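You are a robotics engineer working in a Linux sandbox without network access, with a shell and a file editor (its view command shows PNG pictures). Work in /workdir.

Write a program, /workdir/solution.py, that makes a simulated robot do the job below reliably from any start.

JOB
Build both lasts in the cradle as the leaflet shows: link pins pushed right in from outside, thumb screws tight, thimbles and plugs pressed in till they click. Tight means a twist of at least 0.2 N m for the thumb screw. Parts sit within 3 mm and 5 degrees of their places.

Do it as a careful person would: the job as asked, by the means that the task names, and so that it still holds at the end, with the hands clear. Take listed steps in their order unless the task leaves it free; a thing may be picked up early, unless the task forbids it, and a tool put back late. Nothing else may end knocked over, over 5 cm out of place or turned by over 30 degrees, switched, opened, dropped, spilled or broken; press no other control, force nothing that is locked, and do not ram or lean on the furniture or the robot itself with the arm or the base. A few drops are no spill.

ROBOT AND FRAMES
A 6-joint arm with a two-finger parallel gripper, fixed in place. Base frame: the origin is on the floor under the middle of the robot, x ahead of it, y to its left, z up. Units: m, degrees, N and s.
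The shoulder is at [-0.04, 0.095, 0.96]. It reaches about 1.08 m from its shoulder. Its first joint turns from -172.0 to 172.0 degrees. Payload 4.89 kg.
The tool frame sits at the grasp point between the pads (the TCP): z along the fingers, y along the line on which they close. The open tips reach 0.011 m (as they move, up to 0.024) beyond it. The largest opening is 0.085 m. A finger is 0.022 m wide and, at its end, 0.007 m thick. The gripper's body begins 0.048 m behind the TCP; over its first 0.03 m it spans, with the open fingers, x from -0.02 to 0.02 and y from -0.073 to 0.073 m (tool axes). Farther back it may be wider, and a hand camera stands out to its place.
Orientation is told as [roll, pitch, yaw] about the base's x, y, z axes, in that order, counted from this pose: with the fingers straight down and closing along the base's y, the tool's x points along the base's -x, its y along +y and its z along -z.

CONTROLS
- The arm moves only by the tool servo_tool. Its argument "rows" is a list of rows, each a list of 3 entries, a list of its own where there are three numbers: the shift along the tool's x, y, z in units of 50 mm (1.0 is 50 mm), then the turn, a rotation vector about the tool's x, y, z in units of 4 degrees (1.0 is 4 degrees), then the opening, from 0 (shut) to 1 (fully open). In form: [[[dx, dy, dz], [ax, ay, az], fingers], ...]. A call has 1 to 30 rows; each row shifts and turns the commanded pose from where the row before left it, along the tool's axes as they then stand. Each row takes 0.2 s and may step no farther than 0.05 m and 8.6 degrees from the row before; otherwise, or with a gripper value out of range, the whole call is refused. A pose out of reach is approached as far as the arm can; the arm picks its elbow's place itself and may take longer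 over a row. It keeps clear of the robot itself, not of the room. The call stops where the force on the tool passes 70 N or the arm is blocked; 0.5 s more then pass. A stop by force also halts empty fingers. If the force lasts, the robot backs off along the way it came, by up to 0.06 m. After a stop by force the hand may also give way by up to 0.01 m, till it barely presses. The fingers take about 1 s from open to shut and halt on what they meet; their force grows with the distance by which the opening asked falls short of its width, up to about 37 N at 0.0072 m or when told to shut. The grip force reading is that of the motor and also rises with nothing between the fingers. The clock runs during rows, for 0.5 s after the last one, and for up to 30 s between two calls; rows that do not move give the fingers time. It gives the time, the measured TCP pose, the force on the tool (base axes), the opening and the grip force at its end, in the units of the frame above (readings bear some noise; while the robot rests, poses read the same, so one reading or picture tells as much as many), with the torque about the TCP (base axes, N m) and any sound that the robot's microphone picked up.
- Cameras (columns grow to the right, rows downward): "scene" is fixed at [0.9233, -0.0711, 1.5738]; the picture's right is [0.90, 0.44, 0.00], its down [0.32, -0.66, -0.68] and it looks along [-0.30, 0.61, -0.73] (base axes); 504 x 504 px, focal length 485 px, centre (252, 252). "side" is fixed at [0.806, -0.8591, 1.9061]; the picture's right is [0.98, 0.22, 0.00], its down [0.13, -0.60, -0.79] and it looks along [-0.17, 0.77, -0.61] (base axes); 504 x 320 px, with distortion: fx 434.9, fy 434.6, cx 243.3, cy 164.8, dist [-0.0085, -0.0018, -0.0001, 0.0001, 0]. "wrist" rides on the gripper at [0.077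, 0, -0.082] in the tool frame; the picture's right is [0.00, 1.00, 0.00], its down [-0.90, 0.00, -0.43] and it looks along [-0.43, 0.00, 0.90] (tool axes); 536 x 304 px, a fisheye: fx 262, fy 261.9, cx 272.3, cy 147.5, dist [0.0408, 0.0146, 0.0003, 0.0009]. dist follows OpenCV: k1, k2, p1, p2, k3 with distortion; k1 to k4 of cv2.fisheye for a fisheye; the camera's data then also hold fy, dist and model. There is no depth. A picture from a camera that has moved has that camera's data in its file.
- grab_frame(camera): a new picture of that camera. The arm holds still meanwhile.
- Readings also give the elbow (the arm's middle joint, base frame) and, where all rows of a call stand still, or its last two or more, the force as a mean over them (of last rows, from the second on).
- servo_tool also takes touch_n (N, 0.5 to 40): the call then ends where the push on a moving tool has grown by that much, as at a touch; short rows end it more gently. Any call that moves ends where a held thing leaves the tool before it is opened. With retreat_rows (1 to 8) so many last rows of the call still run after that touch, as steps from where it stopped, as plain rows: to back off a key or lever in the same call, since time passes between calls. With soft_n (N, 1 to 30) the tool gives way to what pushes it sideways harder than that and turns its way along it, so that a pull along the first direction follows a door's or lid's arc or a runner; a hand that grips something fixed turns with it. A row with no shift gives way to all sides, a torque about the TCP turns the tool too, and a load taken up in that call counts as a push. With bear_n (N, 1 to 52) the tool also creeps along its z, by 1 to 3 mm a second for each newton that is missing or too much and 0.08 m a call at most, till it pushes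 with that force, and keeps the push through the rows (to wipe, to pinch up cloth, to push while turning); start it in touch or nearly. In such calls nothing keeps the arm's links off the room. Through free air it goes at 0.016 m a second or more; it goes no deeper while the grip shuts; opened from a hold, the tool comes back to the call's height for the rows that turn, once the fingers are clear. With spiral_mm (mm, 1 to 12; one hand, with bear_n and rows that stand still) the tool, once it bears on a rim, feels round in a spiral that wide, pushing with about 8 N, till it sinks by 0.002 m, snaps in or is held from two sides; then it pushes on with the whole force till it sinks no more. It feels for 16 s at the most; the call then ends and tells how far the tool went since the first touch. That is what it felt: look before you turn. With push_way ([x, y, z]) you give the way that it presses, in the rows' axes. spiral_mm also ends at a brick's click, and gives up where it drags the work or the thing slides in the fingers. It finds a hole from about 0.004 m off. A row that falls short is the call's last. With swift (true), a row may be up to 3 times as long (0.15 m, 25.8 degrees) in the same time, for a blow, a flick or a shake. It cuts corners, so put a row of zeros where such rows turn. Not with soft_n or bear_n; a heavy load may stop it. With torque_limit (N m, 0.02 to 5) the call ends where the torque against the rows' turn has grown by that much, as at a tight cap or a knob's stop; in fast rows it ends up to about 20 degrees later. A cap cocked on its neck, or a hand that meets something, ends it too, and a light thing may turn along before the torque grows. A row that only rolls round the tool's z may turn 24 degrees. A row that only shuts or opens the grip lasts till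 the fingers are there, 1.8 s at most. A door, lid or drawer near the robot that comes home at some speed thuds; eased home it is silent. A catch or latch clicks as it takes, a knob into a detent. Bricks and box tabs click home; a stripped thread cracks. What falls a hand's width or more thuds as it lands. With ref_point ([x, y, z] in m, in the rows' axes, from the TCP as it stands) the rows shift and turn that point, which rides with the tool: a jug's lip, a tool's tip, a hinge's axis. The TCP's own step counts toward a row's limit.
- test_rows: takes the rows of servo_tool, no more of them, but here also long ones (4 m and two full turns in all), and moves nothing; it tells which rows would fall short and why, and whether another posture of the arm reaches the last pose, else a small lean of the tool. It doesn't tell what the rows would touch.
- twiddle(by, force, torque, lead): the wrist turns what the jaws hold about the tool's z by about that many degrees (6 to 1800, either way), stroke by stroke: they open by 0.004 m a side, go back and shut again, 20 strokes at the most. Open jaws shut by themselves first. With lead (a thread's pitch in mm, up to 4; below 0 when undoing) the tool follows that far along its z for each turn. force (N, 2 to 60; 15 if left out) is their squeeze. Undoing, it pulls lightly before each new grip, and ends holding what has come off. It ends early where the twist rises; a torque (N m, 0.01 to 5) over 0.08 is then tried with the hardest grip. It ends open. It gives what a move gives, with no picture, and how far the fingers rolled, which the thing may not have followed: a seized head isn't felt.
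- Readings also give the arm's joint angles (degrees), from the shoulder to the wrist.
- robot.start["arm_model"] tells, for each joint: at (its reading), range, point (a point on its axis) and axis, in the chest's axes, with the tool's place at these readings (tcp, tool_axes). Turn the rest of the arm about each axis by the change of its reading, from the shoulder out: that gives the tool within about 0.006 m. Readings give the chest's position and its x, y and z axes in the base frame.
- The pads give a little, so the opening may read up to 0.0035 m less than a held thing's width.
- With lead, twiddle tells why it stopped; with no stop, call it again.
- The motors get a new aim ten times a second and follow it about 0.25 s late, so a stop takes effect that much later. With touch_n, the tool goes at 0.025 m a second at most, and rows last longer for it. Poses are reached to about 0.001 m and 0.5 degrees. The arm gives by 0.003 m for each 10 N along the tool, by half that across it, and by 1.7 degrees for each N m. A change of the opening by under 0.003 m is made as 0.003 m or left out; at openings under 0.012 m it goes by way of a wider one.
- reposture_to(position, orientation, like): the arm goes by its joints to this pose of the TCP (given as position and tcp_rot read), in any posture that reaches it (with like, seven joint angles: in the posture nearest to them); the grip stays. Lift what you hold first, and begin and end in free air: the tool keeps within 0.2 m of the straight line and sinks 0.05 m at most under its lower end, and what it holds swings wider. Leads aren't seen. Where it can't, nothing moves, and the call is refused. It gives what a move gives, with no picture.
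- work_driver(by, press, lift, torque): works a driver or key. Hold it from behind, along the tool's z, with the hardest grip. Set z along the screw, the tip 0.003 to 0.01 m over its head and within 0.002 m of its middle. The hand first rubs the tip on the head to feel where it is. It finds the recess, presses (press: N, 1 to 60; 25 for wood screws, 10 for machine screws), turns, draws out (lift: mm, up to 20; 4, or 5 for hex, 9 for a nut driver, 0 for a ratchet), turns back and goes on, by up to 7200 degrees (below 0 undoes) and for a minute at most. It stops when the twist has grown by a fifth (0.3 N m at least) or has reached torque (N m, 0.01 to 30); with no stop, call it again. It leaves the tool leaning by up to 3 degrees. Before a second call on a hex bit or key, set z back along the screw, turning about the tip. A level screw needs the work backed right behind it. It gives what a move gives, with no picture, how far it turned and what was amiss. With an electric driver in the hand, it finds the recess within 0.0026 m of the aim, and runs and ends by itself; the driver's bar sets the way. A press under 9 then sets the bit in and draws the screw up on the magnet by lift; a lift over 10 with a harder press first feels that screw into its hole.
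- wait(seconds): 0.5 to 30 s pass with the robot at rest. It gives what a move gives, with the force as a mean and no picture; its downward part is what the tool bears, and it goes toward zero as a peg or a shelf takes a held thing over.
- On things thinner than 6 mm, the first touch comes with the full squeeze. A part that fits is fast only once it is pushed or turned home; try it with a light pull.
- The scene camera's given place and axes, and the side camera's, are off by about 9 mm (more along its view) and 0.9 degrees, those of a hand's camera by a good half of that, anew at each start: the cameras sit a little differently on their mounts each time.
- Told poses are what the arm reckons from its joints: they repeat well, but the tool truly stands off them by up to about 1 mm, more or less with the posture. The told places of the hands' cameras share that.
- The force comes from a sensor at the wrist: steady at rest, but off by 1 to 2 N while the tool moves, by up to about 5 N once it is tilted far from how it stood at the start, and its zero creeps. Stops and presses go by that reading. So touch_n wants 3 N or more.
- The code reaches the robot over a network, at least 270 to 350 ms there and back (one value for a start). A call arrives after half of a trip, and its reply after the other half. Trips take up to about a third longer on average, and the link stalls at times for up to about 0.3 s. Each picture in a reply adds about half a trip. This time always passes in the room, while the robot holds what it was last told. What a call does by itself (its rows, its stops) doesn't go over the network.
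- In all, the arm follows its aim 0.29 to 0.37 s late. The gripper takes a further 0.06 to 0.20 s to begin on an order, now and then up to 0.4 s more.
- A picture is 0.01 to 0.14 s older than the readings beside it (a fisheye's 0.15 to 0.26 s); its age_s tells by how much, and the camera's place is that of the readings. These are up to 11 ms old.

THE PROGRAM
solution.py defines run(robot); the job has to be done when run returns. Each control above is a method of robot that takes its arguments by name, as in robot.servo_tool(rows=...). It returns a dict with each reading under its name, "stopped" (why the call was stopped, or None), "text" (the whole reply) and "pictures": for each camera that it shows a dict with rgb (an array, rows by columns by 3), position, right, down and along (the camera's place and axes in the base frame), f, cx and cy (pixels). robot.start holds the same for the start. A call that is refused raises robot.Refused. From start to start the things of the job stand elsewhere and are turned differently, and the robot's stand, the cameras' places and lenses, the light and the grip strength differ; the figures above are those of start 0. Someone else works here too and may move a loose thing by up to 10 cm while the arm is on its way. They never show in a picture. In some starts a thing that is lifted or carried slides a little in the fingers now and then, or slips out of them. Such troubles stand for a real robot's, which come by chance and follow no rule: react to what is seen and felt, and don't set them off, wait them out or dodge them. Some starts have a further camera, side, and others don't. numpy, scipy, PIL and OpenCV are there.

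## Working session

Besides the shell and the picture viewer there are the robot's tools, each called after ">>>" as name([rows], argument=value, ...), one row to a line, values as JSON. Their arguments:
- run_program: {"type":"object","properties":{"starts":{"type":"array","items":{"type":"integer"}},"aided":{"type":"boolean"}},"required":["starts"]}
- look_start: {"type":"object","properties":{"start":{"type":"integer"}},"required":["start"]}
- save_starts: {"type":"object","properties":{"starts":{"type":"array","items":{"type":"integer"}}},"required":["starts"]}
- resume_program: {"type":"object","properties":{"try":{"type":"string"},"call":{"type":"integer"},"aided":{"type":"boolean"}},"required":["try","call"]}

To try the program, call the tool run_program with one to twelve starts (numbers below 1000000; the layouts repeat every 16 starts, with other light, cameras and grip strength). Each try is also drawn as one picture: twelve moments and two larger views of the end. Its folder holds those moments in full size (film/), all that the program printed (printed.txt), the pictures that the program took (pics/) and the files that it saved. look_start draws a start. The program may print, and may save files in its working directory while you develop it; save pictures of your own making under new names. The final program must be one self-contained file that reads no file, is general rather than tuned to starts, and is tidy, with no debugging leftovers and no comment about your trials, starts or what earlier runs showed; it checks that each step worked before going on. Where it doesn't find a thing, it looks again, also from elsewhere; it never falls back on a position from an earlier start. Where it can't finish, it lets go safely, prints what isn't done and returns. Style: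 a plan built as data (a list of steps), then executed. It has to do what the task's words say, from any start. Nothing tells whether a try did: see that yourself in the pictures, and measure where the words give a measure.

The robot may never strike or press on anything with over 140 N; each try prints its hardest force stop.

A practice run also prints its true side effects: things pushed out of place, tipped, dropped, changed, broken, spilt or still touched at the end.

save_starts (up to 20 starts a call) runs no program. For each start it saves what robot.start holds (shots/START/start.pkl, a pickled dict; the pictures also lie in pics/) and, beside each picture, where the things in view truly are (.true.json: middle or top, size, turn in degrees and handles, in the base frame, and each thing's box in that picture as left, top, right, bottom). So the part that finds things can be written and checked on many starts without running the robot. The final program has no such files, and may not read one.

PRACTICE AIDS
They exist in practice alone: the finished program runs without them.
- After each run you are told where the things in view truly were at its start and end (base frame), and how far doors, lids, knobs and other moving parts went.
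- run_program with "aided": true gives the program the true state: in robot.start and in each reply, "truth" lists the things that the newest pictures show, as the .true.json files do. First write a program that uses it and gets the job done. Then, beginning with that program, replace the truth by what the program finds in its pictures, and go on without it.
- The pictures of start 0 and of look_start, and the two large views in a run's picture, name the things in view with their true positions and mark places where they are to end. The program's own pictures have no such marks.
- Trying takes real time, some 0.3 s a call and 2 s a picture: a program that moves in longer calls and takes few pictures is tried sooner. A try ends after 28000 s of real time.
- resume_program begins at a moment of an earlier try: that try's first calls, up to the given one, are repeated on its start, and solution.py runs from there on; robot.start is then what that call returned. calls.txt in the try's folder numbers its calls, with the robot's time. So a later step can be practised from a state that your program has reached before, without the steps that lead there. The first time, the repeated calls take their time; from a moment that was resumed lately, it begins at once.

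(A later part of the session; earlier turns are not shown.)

```bash
cd /workdir; ls; ls src dev; wc -l src/*.py; cat build.sh; cat src/a_geometry.py src/b_shapes.py
```

```text
__pycache__
build.sh
dev
lg.sh
pics
runs
shots
solution.py
src
start0
dev:
_all.py
arm0.py
arm1.py
cal0.py
cal6.py
calb0.py
calb6.py
carve.pkl
carve.py
cradles.pkl
ex1.py
ex10.py
ex2.py
ex3.py
ex4.py
ex5.py
ex6.py
ex7.py
ex8.py
ex9.py
fit0.py
fitshape.py
geo.py
he0.npy
he6.npy
lab.py
lib.py
probes.py
rect.py
sh.py
shape0.py
shape_cone.pkl
shape_fore.pkl
shape_heel.pkl
slides.py
spy.py
survey0.pkl
survey6.pkl
t1.py
t10.py
t11.py
t12.py
t13.py
t14.py
t14b.py
t15.py
t16.py
t17.py
t2.py
t20.py
t21.py
t22.py
t3.py
t30.py
t31.py
t4.py
t5.py
t6.py
t7.py
t8.py
t9.py
tr.py
trace.py
view.py
x1.py

src:
a_geometry.py
b_shapes.py
c_vision.py
d_hand.py
e_bench.py
f_handling.py
g_job.py
h_run.py
   85 src/a_geometry.py
  213 src/b_shapes.py
  287 src/c_vision.py
  117 src/d_hand.py
  161 src/e_bench.py
  233 src/f_handling.py
  131 src/g_job.py
   16 src/h_run.py
 1243 total
#!/bin/bash
# build.sh [dev files...]
cd /workdir
cat src/[a-z]_*.py > solution.py
for f in "$@"; do cat dev/$f >> solution.py; done
python -m py_compile solution.py && wc -l solution.py
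"""Builds a pair of shoe lasts in their cradle, in the order of the leaflet.

The things are found by fitting their known shapes to the hand camera's pictures.
Lengths are in metres, angles in degrees; the tables of shapes are in millimetres.
"""
import copy
import itertools
import math
import re
from dataclasses import dataclass, field

import cv2
import numpy as np
from scipy.spatial.transform import Rotation

MM = 1e-3
BENCH_Z = 0.74
X, Y, Z = np.eye(3)
FINGERS_DOWN = np.diag([-1.0, 1.0, -1.0, 1.0])


class Trouble(Exception):
    """A step did not work."""


# ---------------------------------------------------------------- frames

def frame(p=(0, 0, 0), yaw=0.0, pitch=0.0, roll=0.0):
    T = np.eye(4)
    T[:3, :3] = Rotation.from_euler("xyz", [roll, pitch, yaw], degrees=True).as_matrix()
    T[:3, 3] = p
    return T


def mm(x=0.0, y=0.0, z=0.0, **turns):
    return frame((x * MM, y * MM, z * MM), **turns)


def nudge(v):
    """The frame of a shift in mm and a rotation vector in degrees."""
    T = np.eye(4)
    T[:3, :3] = cv2.Rodrigues(np.radians(np.asarray(v[3:6], float)))[0]
    T[:3, 3] = np.asarray(v[:3]) * MM
    return T


def offset(A, B):
    """Where B stands in A: the shift in mm and the rotation vector in degrees."""
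    D = inv(A) @ B
    return np.r_[D[:3, 3] / MM, Rotation.from_matrix(D[:3, :3]).as_rotvec(degrees=True)]


def inv(T):
    U = np.eye(4)
    U[:3, :3] = T[:3, :3].T
    U[:3, 3] = -T[:3, :3].T @ T[:3, 3]
    return U


def apply(T, points):
    return np.asarray(points, float) @ T[:3, :3].T + T[:3, 3]


def shifted(T, by):
    U = T.copy()
    U[:3, 3] += by
    return U


def heading(T):
    return math.degrees(math.atan2(T[1, 0], T[0, 0]))


def unit(v):
    return v / (np.linalg.norm(v, axis=-1, keepdims=True) + 1e-12)


def wrap(angle):
    return (angle + 180.0) % 360.0 - 180.0


def norm(v):
    return float(np.linalg.norm(v))


# ---------------------------------------------------------------- shapes

# A last's frame lies on the sole, in the joint between heel part and forepart, x towards the toe.
# Each row is a cross-section: x, its middle's y, its height, and its half widths at LEVELS of that height.
LEVELS = np.array([0, 0.12, 0.3, 0.5, 0.7, 0.88, 1.0])
RIGHT_FOREPART = [
    (0, 0, 50, 21.5, 24.4, 25.1, 25.0, 24.0, 22.5, 21.1),
    (12, 0, 50, 23.3, 25.9, 26.5, 26.2, 25.0, 23.6, 22.3),
    (28, 0, 50, 26.8, 29.2, 30.0, 29.4, 27.7, 26.3, 24.2),
    (45, 0.4, 50, 31.9, 34.8, 35.5, 34.6, 32.6, 29.2, 26.3),
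    (57, 0.7, 50, 36.0, 39.1, 39.4, 38.0, 34.5, 30.3, 27.0),
    (66, 1.0, 50, 37.6, 40.4, 40.6, 38.9, 35.0, 29.1, 24.2),
    (66.2, 1.0, 56.9, 37.6, 40.6, 40.5, 38.0, 32.3, 24.1, 13.3),
    (80, 1.7, 50.8, 37.4, 40.0, 39.8, 37.7, 31.6, 22.1, 12.2),
    (95, 2.5, 45.4, 36.4, 38.6, 38.4, 36.3, 30.3, 20.3, 11.9),
    (110, 3.5, 40.9, 31.6, 34.3, 34.6, 33.0, 28.0, 19.5, 11.9),
    (124, 4.6, 34.8, 24.8, 28.1, 28.6, 28.0, 25.0, 19.7, 13.3),
    (136, 5.6, 32.3, 14.8, 18.8, 21.3, 21.1, 18.8, 14.2, 6.8),
    (144, 6.4, 26.5, 5.1, 8.0, 12.4, 13.6, 12.7, 9.9, 4.2),
    (148.8, 7.0, 20.4, 0.3, 0.6, 3.1, 4.8, 4.2, 3.7, 2.0)]
HEEL_PART = [
    (-93.5, 0, 63.8, 0.5, 5.2, 7.6, 7.5, 6.2, 4.8, 1.0),
    (-92, 0, 73.2, 1.4, 10.7, 11.1, 9.5, 7.7, 6.6, 5.2),
    (-86, 0, 90, 16.6, 18.6, 18.4, 16.2, 12.9, 10.4, 9.1),
    (-78, 0, 95, 20.0, 23.5, 23.3, 20.6, 16.2, 12.6, 10.9),
    (-68, 0, 95, 23.4, 26.7, 26.4, 23.7, 18.5, 15.1, 12.9),
    (-55, 0, 95, 24.0, 27.7, 27.5, 24.5, 19.5, 15.4, 13.4),
    (-40, 0, 95, 24.3, 28.2, 27.8, 25.0, 19.6, 15.4, 13.4),
    (-39.8, 0, 50, 24.3, 27.0, 28.4, 28.0, 26.8, 25.7, 23.9),
    (-26, 0, 50, 23.6, 26.2, 27.6, 26.9, 26.1, 24.8, 23.6),
    (-12, 0, 50, 22.4, 24.7, 26.0, 26.0, 24.8, 23.3, 22.3),
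    (0, 0, 50, 21.5, 23.7, 25.3, 25.1, 24.0, 22.4, 21.2)]
CONE_BLOCK = [
    (0, 0, 45, 23.8, 22.7, 20.4, 18.3, 16.3, 14.5, 13.3),
    (15, 0, 45, 23.2, 21.7, 19.7, 18.0, 16.0, 14.9, 12.9),
    (30, 0, 44.2, 21.7, 20.5, 19.0, 17.5, 16.3, 14.3, 12.5),
    (42, 0, 43.2, 21.2, 20.5, 19.6, 18.2, 16.2, 13.8, 12.2),
    (54, 0, 38.3, 22.5, 22.0, 20.8, 18.3, 16.0, 13.9, 12.2),
    (66, 0, 31.0, 23.9, 23.3, 21.1, 19.0, 16.8, 14.3, 11.1),
    (76, 0, 25.4, 25.0, 24.0, 22.3, 20.2, 17.5, 13.8, 9.6),
    (76.2, 0, 16.5, 25.1, 24.2, 23.0, 21.8, 20.6, 18.4, 17.0),
    (88, 0, 15.7, 26.6, 26.0, 24.3, 21.8, 19.4, 17.3, 14.7),
    (97, 0, 11.8, 26.5, 25.5, 23.5, 21.5, 18.1, 14.6, 12.3),
    (105.5, 0, 7.3, 23.8, 23.3, 20.9, 18.4, 15.8, 12.5, 10.1)]

# A colour is a weighting of white-balanced red, green and blue, and the least share of the
# brightest of the three that it has on the thing.
GREEN = (-0.8, 1.0, -0.2), 0.17
WOOD = (1.0, -0.2, -0.8), 0.17
YELLOW = (0.0, 1.0, -1.35), 0.25
BRASS = (0.0, 0.5, -1.0), 0.1
STEEL = (-0.62, 0.0, 1.0), 0.2
DARK = (-0.5, -0.3, -0.2), None
HOLE = (0.0, -1.0, 0.0), None


class Shape:
    """A closed mesh through rings of corners, with the rims of its dark holes and slots."""

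    def __init__(self, rings, colour, marks=()):
        rings = np.asarray(rings, float) * MM
        count, m = rings.shape[:2]
        self.colour, self.corners = colour, rings.reshape(-1, 3)
        faces = []
        for i in range(count - 1):
            for k in range(m):
                a, b = i * m + k, i * m + (k + 1) % m
                c, d = b + m, a + m
                faces += [(a, b, c), (a, c, d)] if k < m // 2 else [(a, b, d), (b, c, d)]
        last = (count - 1) * m
        for k in range(1, m - 1):
            faces += [(0, k + 1, k), (last, last + k, last + k + 1)]
        self.faces = np.array(faces)
        sides = {}
        for f, face in enumerate(faces):
            for k in range(3):
                sides.setdefault(tuple(sorted((face[k], face[k - 1]))), []).extend((f, face[k - 2]))
        self.edges = np.array([ends + tuple(beside) for ends, beside in sides.items()])
        self.base = self.corners[self.faces[:, 0]]
        self.side1, self.side2 = (self.corners[self.faces[:, k]] - self.base for k in (1, 2))
        self.normals = np.cross(self.side1, self.side2)
        self.marks = [np.vstack(column) for column in zip(*marks)]
        self.middle = (self.corners.min(0) + self.corners.max(0)) / 2
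        self.skin = self._skin()

    def _skin(self, gap=5 * MM):
        """Points all over the surface."""
        points = []
        for a, u, v in zip(self.base, self.side1, self.side2):
            n = math.ceil(max(norm(u), norm(v)) / gap)
            i, j = np.nonzero(np.add.outer(np.arange(n + 1), np.arange(n + 1)) <= n)
            points.append(a + np.outer(i, u) / n + np.outer(j, v) / n)
        points = np.vstack(points)
        return points[np.unique(np.round(points / (0.8 * gap)), axis=0, return_index=True)[1]]

    def hit(self, eye, rays):
        """The multiple of each ray at which it first meets the shape."""
        s = eye - self.base
        det = -(rays @ self.normals.T)
        det[np.abs(det) < 1e-15] = 1e-15
        u, v = rays @ np.cross(self.side2, s).T / det, rays @ np.cross(s, self.side1).T / det
        t = (s * self.normals).sum(1) / det
        return np.where((u >= 0) & (v >= 0) & (u + v <= 1) & (t > 0), t, np.inf).min(1)

    def outline(self, eye):
        """Points of the outline seen from eye, with the way along it and the way out of it."""
        if self.colour is None:
            return np.zeros((3, 0, 3))
        front = ((eye - self.base) * self.normals).sum(1) > 0
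        edges = self.edges[front[self.edges[:, 2]] != front[self.edges[:, 4]]]
        along = self.corners[edges[:, 1]] - self.corners[edges[:, 0]]
        lengths = np.linalg.norm(along, axis=1)
        counts = np.floor(lengths / (0.015 * norm(eye - self.middle)) + 0.7).astype(int)
        share = np.concatenate([np.zeros(0)] + [(np.arange(n) + 0.5) / n for n in counts if n])
        edges, along = np.repeat(edges, counts, 0), np.repeat(along, counts, 0)
        points = self.corners[edges[:, 0]] + share[:, None] * along
        out = unit(np.cross(along, points - eye))
        out *= -np.sign(((self.corners[edges[:, 3]] - points) * out).sum(1))[:, None]
        free = np.isinf(self.hit(eye, points + 0.4 * MM * out - eye))
        return points[free], unit(along[free]), out[free]

    def rims(self, eye):
        """Like outline, for the rims of the holes and slots that face eye."""
        if not self.marks:
            return np.zeros((3, 0, 3))
        points, along, out, facing = self.marks
        seen = ((unit(eye - points) * facing).sum(1) > 0.45) & (self.hit(eye, points - eye) > 0.96)
        return points[seen], along[seen], out[seen]


def loft(sections, mirror=1):
    rings = []
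    for x, middle, height, *half in sections:
        y = mirror * middle + np.r_[half, -np.array(half[::-1])]
        rings.append(np.c_[np.full(len(y), x), y, height * np.r_[LEVELS, LEVELS[::-1]]])
    return rings


def turned(profile, sides=20):
    """Rings about z for a list of (z, radius)."""
    a = np.arange(sides) * 2 * np.pi / sides
    return [np.c_[r * np.cos(a), r * np.sin(a), np.full(sides, z)] for z, r in profile]


def slab(length, width, low, high, corner, bevel=0.1):
    rings = []
    for z, less in ((low, 0), (high - bevel, 0), (high, bevel)):
        a, b = length / 2 - less, width / 2 - less
        half = [(a, corner - b), (a, b - corner), (a - corner, b), (corner - a, b)]
        rings.append([(x, y, z) for x, y in half + [(-x, -y) for x, y in half]])
    return rings


def hole(middle, radius, facing=Z):
    a = np.linspace(0, 2 * np.pi, max(12, int(4 * radius)), endpoint=False)
    out = np.outer(np.cos(a), X) + np.outer(np.sin(a), np.cross(facing, X))
    return (np.array(middle) + radius * out) * MM, np.cross(facing, out), out, np.tile(facing, (len(a), 1))


def slot(end):
    """The rims of the link plate's slot, from the joint to its end."""
    way = np.sign(end)
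    points = [(x, y, 50) for y in (3.5, -3.5) for x in np.linspace(4 * way, end - 3 * way, 8)]
    points += [(end, y, 50) for y in (-1, 0, 1)]
    out = np.array([Y] * 8 + [-Y] * 8 + [way * X] * 3)
    return np.array(points) * MM, np.cross(Z, out), out, np.tile(Z, (len(out), 1))


def pad(side):
    """The end of a finger, with the rims of its black face."""
    points = [(x, 0, 0) for x in np.linspace(-9, 9, 10)] + [(-11, 0, z) for z in np.linspace(-24, -2, 12)]
    out = np.array([Z] * 10 + [-X] * 12)
    rims = np.array(points) * MM, np.cross(Y, out), out, np.tile(unit(X - Z), (len(out), 1))
    return Shape([[(x, side * y, z) for x, y in ((11, 0), (11, 7), (-11, 7), (-11, 0))] for z in (-38, 0)], None, [rims])


LEFT, RIGHT = 1, -1
PIN_X, PIN_Z, SCREW_X, PLUG_X, PLUG_Y, THIMBLE_X = 17.5, 35.0, 45.7, 104.6, -3.1, -60.8
CONE_X, CONE_HOLE_X, SHELF_Z, CRADLE_Z = -39.5, 85.2, 50.0, 8.0
JOINT_X, LAST_Y, THREAD_PITCH = -27.5, 60.0, 1.25


def forepart(side):
    return Shape(loft(RIGHT_FOREPART, -side), GREEN, [
        slot(29.3), hole((SCREW_X, 0, 50), 4.0), hole((PLUG_X, PLUG_Y * side, 39), 4.1),
        hole((PIN_X, 25.8, PIN_Z), 3.4, Y), hole((PIN_X, -25.8, PIN_Z), 3.4, -Y)])


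SHAPES = {
    "cradle": Shape(slab(290, 250, -CRADLE_Z, 0, 2, 1.3), DARK),
    "tray": Shape(slab(150, 150, 0, 22, 2), WOOD),
    "left forepart": forepart(LEFT),
    "right forepart": forepart(RIGHT),
    "heel part": Shape(loft(HEEL_PART), GREEN, [
        slot(-29.3), hole((THIMBLE_X, 0, 95), 7.2),
        hole((-PIN_X, 24.4, PIN_Z), 3.4, Y), hole((-PIN_X, -24.4, PIN_Z), 3.4, -Y)]),
    "cone block": Shape(loft(CONE_BLOCK), GREEN, [hole((CONE_HOLE_X, 0, 15.9), 4.4)]),
    # The frame of a piece of hardware lies in the middle of its top, or of its head's end.
    "link plate": Shape(slab(58, 6, -44, 0, 0.2), STEEL),
    "link pin": Shape(apply(frame(pitch=-90), turned([(-61, 2.2), (-60, 2.75), (-13.1, 2.75), (-13, 6.3), (-12, 7), (-1, 7), (0, 6.3)])), STEEL),
    "thumb screw": Shape(turned([(-57, 3.5), (-56, 4), (-35.1, 4), (-35, 7), (-13.1, 7), (-13, 13), (-0.7, 13), (0, 12.4)]), BRASS),
    "thimble": Shape(turned([(-36, 6.8), (-6.1, 6.8), (-6, 10.5), (0, 10.5)]), DARK, [hole((0, 0, 0), 4.6)]),
    "plug": Shape(turned([(-22, 4), (-12.1, 4), (-12, 8), (-1, 8), (0, 7)]), YELLOW),
}

OPEN_PADS = [(pad(side), mm(0, 42.6 * side, 11)) for side in (1, -1)]

# What each tray holds, and where.
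IN_TRAY = [("link plate", mm(-30.3, -49, 54)), ("link pin", mm(-67.3, 1.5, 33.8)),
           ("link pin", mm(-67.3, 47.6, 33.8)), ("thumb screw", mm(45, 45, 62.3)),
           ("thimble", mm(45, -2, 42)), ("plug", mm(45, -47, 34))]
```

```bash
cd /workdir; cat src/c_vision.py src/d_hand.py
```

```text
# ---------------------------------------------------------------- pictures

class View:
    """A picture with its camera. mount is the camera's true frame in its told one."""

    def __init__(self, picture, white=(1, 1, 1), mount=np.eye(4), tool=None):
        axes = np.array([picture["right"], picture["down"], picture["along"]], float).T
        self.told = frame(picture["position"])
        self.told[:3, :3] = Rotation.from_matrix(axes).as_matrix()
        self.T, self.tool = self.told @ mount, tool
        self.focal = np.array([picture["f"], picture.get("fy", picture["f"])])
        self.centre = np.array([picture["cx"], picture["cy"]])
        self.fisheye = picture.get("model") == "fisheye"
        self.dist = np.r_[picture.get("dist", []), np.zeros(5)]
        self.rgb = (picture["rgb"] / np.asarray(white, float)).astype(np.float32)
        self.hidden = np.zeros(self.rgb.shape[:2], np.uint8)

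    def pixels(self, Q):
        """Where points given in the camera's frame show."""
        r = np.hypot(Q[..., 0], Q[..., 1]) + 1e-12
        angle, k = np.arctan2(r, Q[..., 2]), self.dist
        t = angle if self.fisheye else np.tan(np.minimum(angle, 1.2))
        s = t * t
        bent = t * (1 + s * (k[0] + s * (k[1] + (s * (k[2] + s * k[3]) if self.fisheye else 0))))
        return Q[..., :2] * (bent / r)[..., None] * self.focal + self.centre

    def project(self, points):
        return self.pixels(apply(inv(self.T), points))

    def shows(self, uv, margin=4):
        size = np.array(self.hidden.shape[::-1])
        at = np.clip(np.round(uv), 0, size - 1).astype(int)
        return ((uv >= margin) & (uv < size - margin)).all(-1) & (self.hidden[at[..., 1], at[..., 0]] == 0)

    def sample(self, uv):
        flat = np.atleast_3d(uv.T).T.astype(np.float32)
        found = cv2.remap(self.rgb, flat, None, cv2.INTER_CUBIC, borderMode=cv2.BORDER_REPLICATE)
        return found.reshape(uv.shape[:-1] + (3,))

    def without(self, bodies):
        """The view, less what the convex hulls of these sets of points cover."""
        twin = copy.copy(self)
        twin.hidden = self.hidden.copy()
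        for points in bodies:
            cv2.fillConvexPoly(twin.hidden, cv2.convexHull(np.round(self.project(points)).astype(np.int32)), 1)
        return twin

    def unmasked(self):
        twin = copy.copy(self)
        twin.hidden = np.zeros_like(self.hidden)
        return twin


def has_colour(rgb, colour):
    weights, least = colour
    return rgb @ np.float32(weights) > least * (rgb.max(-1) + 10)


SLOPE = np.float32([[1, 2, 2, 1.5, 0, -1.5, -2, -2, -1]])


@dataclass
class Edges:
    """Points of a shape and the edges found for them in one view."""
    points: np.ndarray
    found: np.ndarray
    across: np.ndarray
    sought: int


def find_edges(view, seen, curve, colour, reach):
    """Looks across a curve of a shape, up to reach pixels, for where its colour ends."""
    points, along, out = curve
    uv, ahead, aside = (view.pixels(apply(seen, points + 0.1 * MM * way)) for way in (0, along, out))
    along = unit(ahead - uv)
    across = along[:, ::-1] * (1, -1)
    across *= np.sign(((aside - uv) * across).sum(1))[:, None]
    shown = view.shows(uv) & view.shows(uv + 3 * across) & view.shows(uv - 3 * across)
    points, uv, along, across = points[shown], uv[shown], along[shown], across[shown]
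    if not len(points):
        return Edges(points, uv, across, 0)
    steps = np.arange(-reach - 3, reach + 3.1, 0.5)
    line = uv[:, None] + steps[:, None] * across[:, None]
    rgb = sum(view.sample(line + k * along[:, None]) for k in (-1, 0, 1)) / 3
    value = rgb @ np.float32(colour[0])
    drop = cv2.filter2D(value, -1, SLOPE)
    inner, outer = value[:, :-12], value[:, 12:]
    if colour[1] is None:
        fits = inner > 0.65 * outer
    else:
        fits = has_colour(rgb[:, :-12], colour) & (outer < 0.4 * inner)
    merit = np.where(fits, drop[:, 6:-6], 0) * np.exp(-0.5 * (steps[6:-6] / reach) ** 2)
    rows, i = np.arange(len(uv)), merit.argmax(1) + 6
    good = merit[rows, i - 6] > 0
    for _ in range(3):
        i = np.clip(i + (drop[rows, i + 1] > drop[rows, i]) - (drop[rows, i - 1] > drop[rows, i]), 2, len(steps) - 3)
    a, b, c = drop[rows, i - 1], drop[rows, i], drop[rows, i + 1]
    good &= (b >= a) & (b >= c)
    at = steps[i] + 0.25 * (a - c) / np.minimum(a - 2 * b + c, -1e-6)
    return Edges(points[good], (uv + at[:, None] * across)[good], across[good], len(uv))


@dataclass
class Fit:
    values: np.ndarray
    support: float
    error: float
    count: int
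    doubt: np.ndarray
    T: np.ndarray = None
    share: float = 0.0


def fit(sights, spread, reach):
    """Finds the values at which shapes lie best on the edges in the pictures.

    sights(values) lists (view, shape, the shape's frame in the camera's); the values are
    expected within spread of zero, and the edges within reach pixels.
    """
    spread = np.asarray(spread, float)
    values, free = np.zeros(len(spread)), np.flatnonzero(spread)
    reaches = [reach]
    while reaches[-1] > 2:
        reaches.append(max(2, int(reaches[-1] * 0.65)))
    for reach in reaches + [2]:
        edges = []
        for k, (view, shape, seen) in enumerate(sights(values)):
            eye = inv(seen)[:3, 3]
            edges.append((k, 0.1, find_edges(view, seen, shape.outline(eye), shape.colour, reach)))
            edges.append((k, 0.28, find_edges(view, seen, shape.rims(eye), HOLE, min(reach, 4))))

        def misses(v):
            now = sights(v)
            return np.concatenate([((now[k][0].pixels(apply(now[k][2], e.points)) - e.found) * e.across).sum(1) - shrink
                                   for k, shrink, e in edges])

        miss = misses(values)
        slopes = np.stack([(misses(values + 0.01 * step) - miss) / 0.01 for step in np.eye(len(values))[free]], 1)
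        change, prior = np.zeros(len(free)), np.diag(spread[free] ** -2.0)
        for _ in range(6):
            weights = 0.5 / (1 + ((miss + slopes @ change) / (0.25 * reach)) ** 2)
            normal = (slopes.T * weights) @ slopes + prior
            change = -np.linalg.solve(normal, (slopes.T * weights) @ miss + prior @ values[free])
        values[free] += change
    miss = np.abs(miss + slopes @ change)
    doubt = np.zeros(len(spread))
    doubt[free] = np.sqrt(np.diag(np.linalg.inv(normal)))
    sought = sum(e.sought for _, _, e in edges)
    return Fit(values, (miss < 1.2).sum() / max(sought, 1), float(np.minimum(miss, 1.5).mean()) if len(miss) else 9.0,
               int((miss < 1.2).sum()), doubt)


ON_BENCH = (30, 30, 0, 0, 0, 20)


def locate(shape, T, views, spread=ON_BENCH, reach=10):
    """Refines the frame T of a shape; spread tells how far it may shift and turn about the shape's middle."""
    about, back = T @ frame(shape.middle), frame(-shape.middle)
    cameras = [inv(view.T) for view in views]

    def sights(v):
        now = about @ nudge(v) @ back
        return [(view, shape, camera @ now) for view, camera in zip(views, cameras)]

    result = fit(sights, spread, reach)
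    result.T = about @ nudge(result.values) @ back
    return result


class Chart:
    """A grid over the bench, seen from above."""
    CELL = 0.005

    def __init__(self, T, half_x, half_y):
        self.T = T
        self.xs, self.ys = np.arange(-half_x, half_x, self.CELL), np.arange(-half_y, half_y, self.CELL)

    def look(self, view, z):
        """The colours that a view shows at height z, and where it shows any."""
        gx, gy = np.meshgrid(self.xs, self.ys)
        uv = view.project(apply(self.T, np.dstack([gx, gy, np.full(gx.shape, z)])))
        return view.sample(uv), view.shows(uv, 1)

    def stencil(self, outline, yaw, size):
        mask = np.zeros((size, size), np.uint8)
        corners = apply(frame(yaw=yaw), outline)[:, :2] / self.CELL + size // 2
        cv2.fillConvexPoly(mask, cv2.convexHull(np.round(corners * 16).astype(np.int32)), 1, shift=4)
        return mask

    def search(self, layers, yaws, count, apart, rim_weight):
        """The best places for outlines on maps, as (score, frame); layers lists (map, outline)."""
        size = 2 * int(max(np.abs(outline).max() for _, outline in layers) * 1.45 / self.CELL) + 9
        scores = []
        for yaw in yaws:
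            total, area = 0, 0
            for chart, outline in layers:
                inside = self.stencil(outline, yaw, size)
                rim = cv2.dilate(inside, np.ones((7, 7))) - cv2.dilate(inside, np.ones((3, 3)))
                total += cv2.filter2D(np.float32(chart), -1, np.float32(inside - rim * rim_weight * inside.sum() / rim.sum()),
                                      borderType=cv2.BORDER_CONSTANT)
                area += inside.sum()
            scores.append(total / area)
        scores, found = np.array(scores), []
        for _ in range(count):
            k, j, i = np.unravel_index(scores.argmax(), scores.shape)
            found.append((scores[k, j, i], self.T @ frame((self.xs[i], self.ys[j], 0), yaws[k])))
            near = np.hypot(*np.meshgrid(self.xs - self.xs[i], self.ys - self.ys[j])) < apart
            scores[np.abs(wrap(yaws - yaws[k])) < 50] -= 9 * near
        return found


def cradle_candidates(view):
    """Places within reach where a view shows a dark plate of the cradle's size on a light bench."""
    chart = Chart(frame((0, 0, BENCH_Z + CRADLE_Z * MM)), 1.15, 1.15)
    rgb, shown = chart.look(view, 0)
    grey, level = rgb.mean(-1), np.percentile(view.rgb.mean(-1), 75)
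    plain = rgb.max(-1) - rgb.min(-1) < 0.16 * level
    dark = plain & (grey < 0.58 * level) & (grey > 0.15 * level)
    light = grey > 0.72 * level
    radius = np.hypot(*np.meshgrid(chart.xs, chart.ys))
    marks = shown * (radius > 0.3) * (radius < 1.12) * (1.0 * dark - 1.0 * light)
    found = chart.search([(marks, SHAPES["cradle"].corners)], np.arange(-90.0, 90, 5), 3, 0.15, 1.0)
    toes_away = [(score, T if T[:3, 0] @ T[:3, 3] > 0 else T @ frame(yaw=180)) for score, T in found]
    return [(score, T) for score, T in toes_away if score > 0.7]


def bench_white(view, cradle):
    """The tint of the bench in a strip round the cradle."""
    chart = Chart(cradle, 0.19, 0.17)
    rgb, shown = chart.look(view, -CRADLE_Z * MM)
    gx, gy = np.meshgrid(chart.xs, chart.ys)
    rgb = rgb[shown & ((abs(gx) > 0.165) | (abs(gy) > 0.145))]
    tint = np.median(rgb[rgb.min(1) > np.median(rgb.min(1))], 0)
    return tint / tint.mean()


def calibrate(views, cradle):
    """Fits the hand camera's mount and the cradle's frame together to views of the cradle and the open fingers."""
    tool = np.mean([inv(view.told) @ view.tool for view in views], 0)
    bare = [view.unmasked() for view in views]

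    def sights(v):
        back, plate = inv(nudge(v[:6])), cradle @ nudge(v[6:])
        return ([(view, SHAPES["cradle"], back @ inv(view.told) @ plate) for view in views]
                + [(view, shape, back @ tool @ T) for view in bare for shape, T in OPEN_PADS])

    result = fit(sights, (8, 8, 10, 1.5, 1.5, 1.5, 20, 20, 1.5, 0.3, 0.3, 5), 16)
    result.T = cradle @ nudge(result.values[6:] * (1, 1, 1, 0, 0, 1))
    return result


def coloured_share(shape, T, views):
    """How much of a shape at T the views show in its colour."""
    points = apply(T, shape.middle + 0.85 * (shape.skin[::5] - shape.middle))
    hits = []
    for view in views:
        uv = view.project(points)
        hits += list(has_colour(view.sample(uv), shape.colour)[view.shows(uv)])
    return np.mean(hits) if hits else 0.0


def overlap(shape, T, other, U):
    """The share of a shape's surface that lies over another's ground plan."""
    plan = cv2.convexHull(np.float32(apply(U, other.corners)[:, :2] / MM))
    points = apply(T, shape.skin[::9])[:, :2] / MM
    return np.mean([cv2.pointPolygonTest(plan, tuple(p), False) > 0 for p in points])


def search(kind, views, chart, count):
    """The likeliest places of a shape that stands on the bench, as fits, the best first."""
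    shape = SHAPES[kind]
    top, layers = shape.corners[:, 2].max(), []
    for z in top * np.array([0.9] if kind == "tray" else [0.15, 0.45, 0.75]):
        looks = [chart.look(view, z) for view in views]
        seen = sum(shown for _, shown in looks)
        coloured = sum(shown & has_colour(rgb, shape.colour) for rgb, shown in looks)
        layers.append(((coloured / (seen + 0.1)) ** 3, shape.skin[shape.skin[:, 2] > z] - shape.middle * (1, 1, 0)))
    yaws = np.arange(0.0, 90 if kind == "tray" else 360, 7.5)
    fits = []
    for score, T in chart.search(layers, yaws, count, 0.04, 0.4):
        if score > 0.15:
            result = locate(shape, T @ frame(-shape.middle * (1, 1, 0)), views, reach=7)
            result.share = coloured_share(shape, result.T, views)
            fits.append(result)
    return sorted(fits, key=lambda f: -f.support * f.share)


# ---------------------------------------------------------------- the hand

FULL_OPENING = 0.085
CAMERA_AT, CAMERA_WAY = np.array([0.077, 0, -0.0812]), unit(np.array([-0.43, 0, 0.90]))


def posture(T):
    """For a frame of the tool: the span from shoulder to wrist, and the last joint's angle."""
    wrist = T[:3, 3] - 0.242 * T[:3, 2] - (0.06, 0, 0.96)
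    swing = math.atan2(wrist[1], wrist[0]) - math.asin(min(1, 0.1333 / np.hypot(*wrist[:2])))
    sideways = np.array([-math.sin(swing), math.cos(swing), 0])
    link = unit(np.cross(T[:3, 2], sideways))
    return norm(wrist - 0.1333 * sideways - 0.0997 * link), math.degrees(math.atan2(link @ T[:3, 1], -link @ T[:3, 0]))


def in_reach(T):
    span, roll = posture(T)
    return 0.25 < span < 0.808 and abs(roll) < 171


def between(A, B, step, turn=8.0):
    """Frames from A to B along a straight line, turning the way that the last joint allows."""
    roll_a, roll_b = posture(A)[1], posture(B)[1]
    A, B = A @ frame(yaw=-roll_a), B @ frame(yaw=-roll_b)
    whole = offset(A, B)
    count = max(1, math.ceil(norm(whole[:3]) * MM / step), math.ceil(norm(whole[3:] + Z * (roll_b - roll_a)) / turn))
    return [A @ nudge(whole * s) @ frame(yaw=roll_a + s * (roll_b - roll_a)) for s in np.arange(1, count + 1) / count]


def tip_reach(opening):
    """How far the finger tips stand beyond the tool's frame."""
    return np.interp(opening / MM, (0, 20, 40, 55, 70, 81, 85), (24.2, 24.3, 23, 20.3, 16.8, 13, 11)) * MM


def box(x, y, z):
    """The corners of a box, from its three ranges in mm."""
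    return np.array([(a, b, c) for a in x for b in y for c in z]) * MM


def finger_boxes(opening, margin=0.0):
    """The ranges in mm that the pads and their links take up in the tool's frame."""
    half, tip = opening / 2 / MM, tip_reach(opening) / MM
    one = [((-11, 11), (half, half + 8), (tip - 38, tip)),
           ((-14, 14), (half + 2, half + 22), (tip - 50, tip - 30)),
           ((-19, 19), (half - 1, half + 31), (-70, tip - 44))]
    both = one + [(x, (-y[1], -y[0]), z) for x, y, z in one]
    return [[(low - margin, high + margin) for low, high in ranges] for ranges in both]


class Hand:
    """Moves the tool between frames and keeps the latest readings."""

    def __init__(self, robot):
        self.robot, self.clicks = robot, 0
        self.note(robot.start)
        self.aim, self.asked = self.pose, min(self.opening, FULL_OPENING)
        self.white, self.mount = np.ones(3), np.eye(4)

    def note(self, reply):
        roll, pitch, yaw = reply["tcp_rot"]
        self.pose = frame(reply["position"], yaw, pitch, roll) @ FINGERS_DOWN
        self.force, self.moment = np.array(reply["force"]), np.array(reply["moment"])
        self.opening, self.stopped = reply["opening"], reply["stopped"]
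        self.clicks += bool(re.search(r"heard:.*(snap|click)", reply["text"]))

    def _near(self, T):
        miss = offset(self.pose, T)
        return norm(miss[:3]) < 2 and norm(miss[3:]) < 1.5

    def _send(self, path, **feel):
        steps = [offset(a, b) for a, b in zip(path, path[1:])]
        rows = [[(v[:3] / 50).tolist(), (v[3:] / 4).tolist(), self.asked / FULL_OPENING] for v in steps]
        self.note(self.robot.servo_tool(rows=rows, **feel))

    def go(self, *goals, opening=None, step=0.045, rest=2, **feel):
        """Moves through the goals; feel holds the options of servo_tool. Tells whether it went all the way."""
        if opening is not None:
            self.asked = opening
        path = [self.aim]
        for goal in goals:
            path += between(path[-1], goal, step)
        end = path[-1]
        path += [end] * rest
        for first in range(0, len(path) - 1, 30):
            self._send(path[first:first + 31], **feel)
            if self.stopped:
                break
        if not (self.stopped or feel or self._near(end)):
            self._send([end] * 5)
        self.aim = self.pose
        if self.stopped or norm(offset(self.pose, end)[:3]) > 4:
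            return False
        # The motors' aim persists between calls, and the tool rests within half a millimetre of it.
        self.aim = self.pose @ nudge(np.clip(offset(self.pose, end), -0.35, 0.35))
        self.aim[:3, 3] = np.clip(end[:3, 3], self.pose[:3, 3] - 0.55 * MM, self.pose[:3, 3] + 0.55 * MM)
        return True

    def shift(self, by, **options):
        return self.go(shifted(self.aim, by), **options)

    def grip(self, opening):
        self.go(opening=opening, rest=1)

    def twiddle(self, by, torque):
        """Turns a screw, and tells how far the fingers rolled."""
        reply = self.robot.twiddle(by=by, force=15, torque=torque, lead=math.copysign(THREAD_PITCH, by))
        self.note(reply)
        self.aim, self.asked = self.pose, min(self.opening, FULL_OPENING)
        return abs(reply["fingers rolled"])

    def look(self):
        """A picture of the hand camera, with the fingers left out."""
        picture = self.robot.grab_frame(camera="wrist")["pictures"]["wrist"]
        view = View({**picture, "position": apply(self.pose, CAMERA_AT)}, self.white, self.mount, self.pose)
        return view.without(apply(self.pose, box(*ranges)) for ranges in finger_boxes(self.opening, 1.5))
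```

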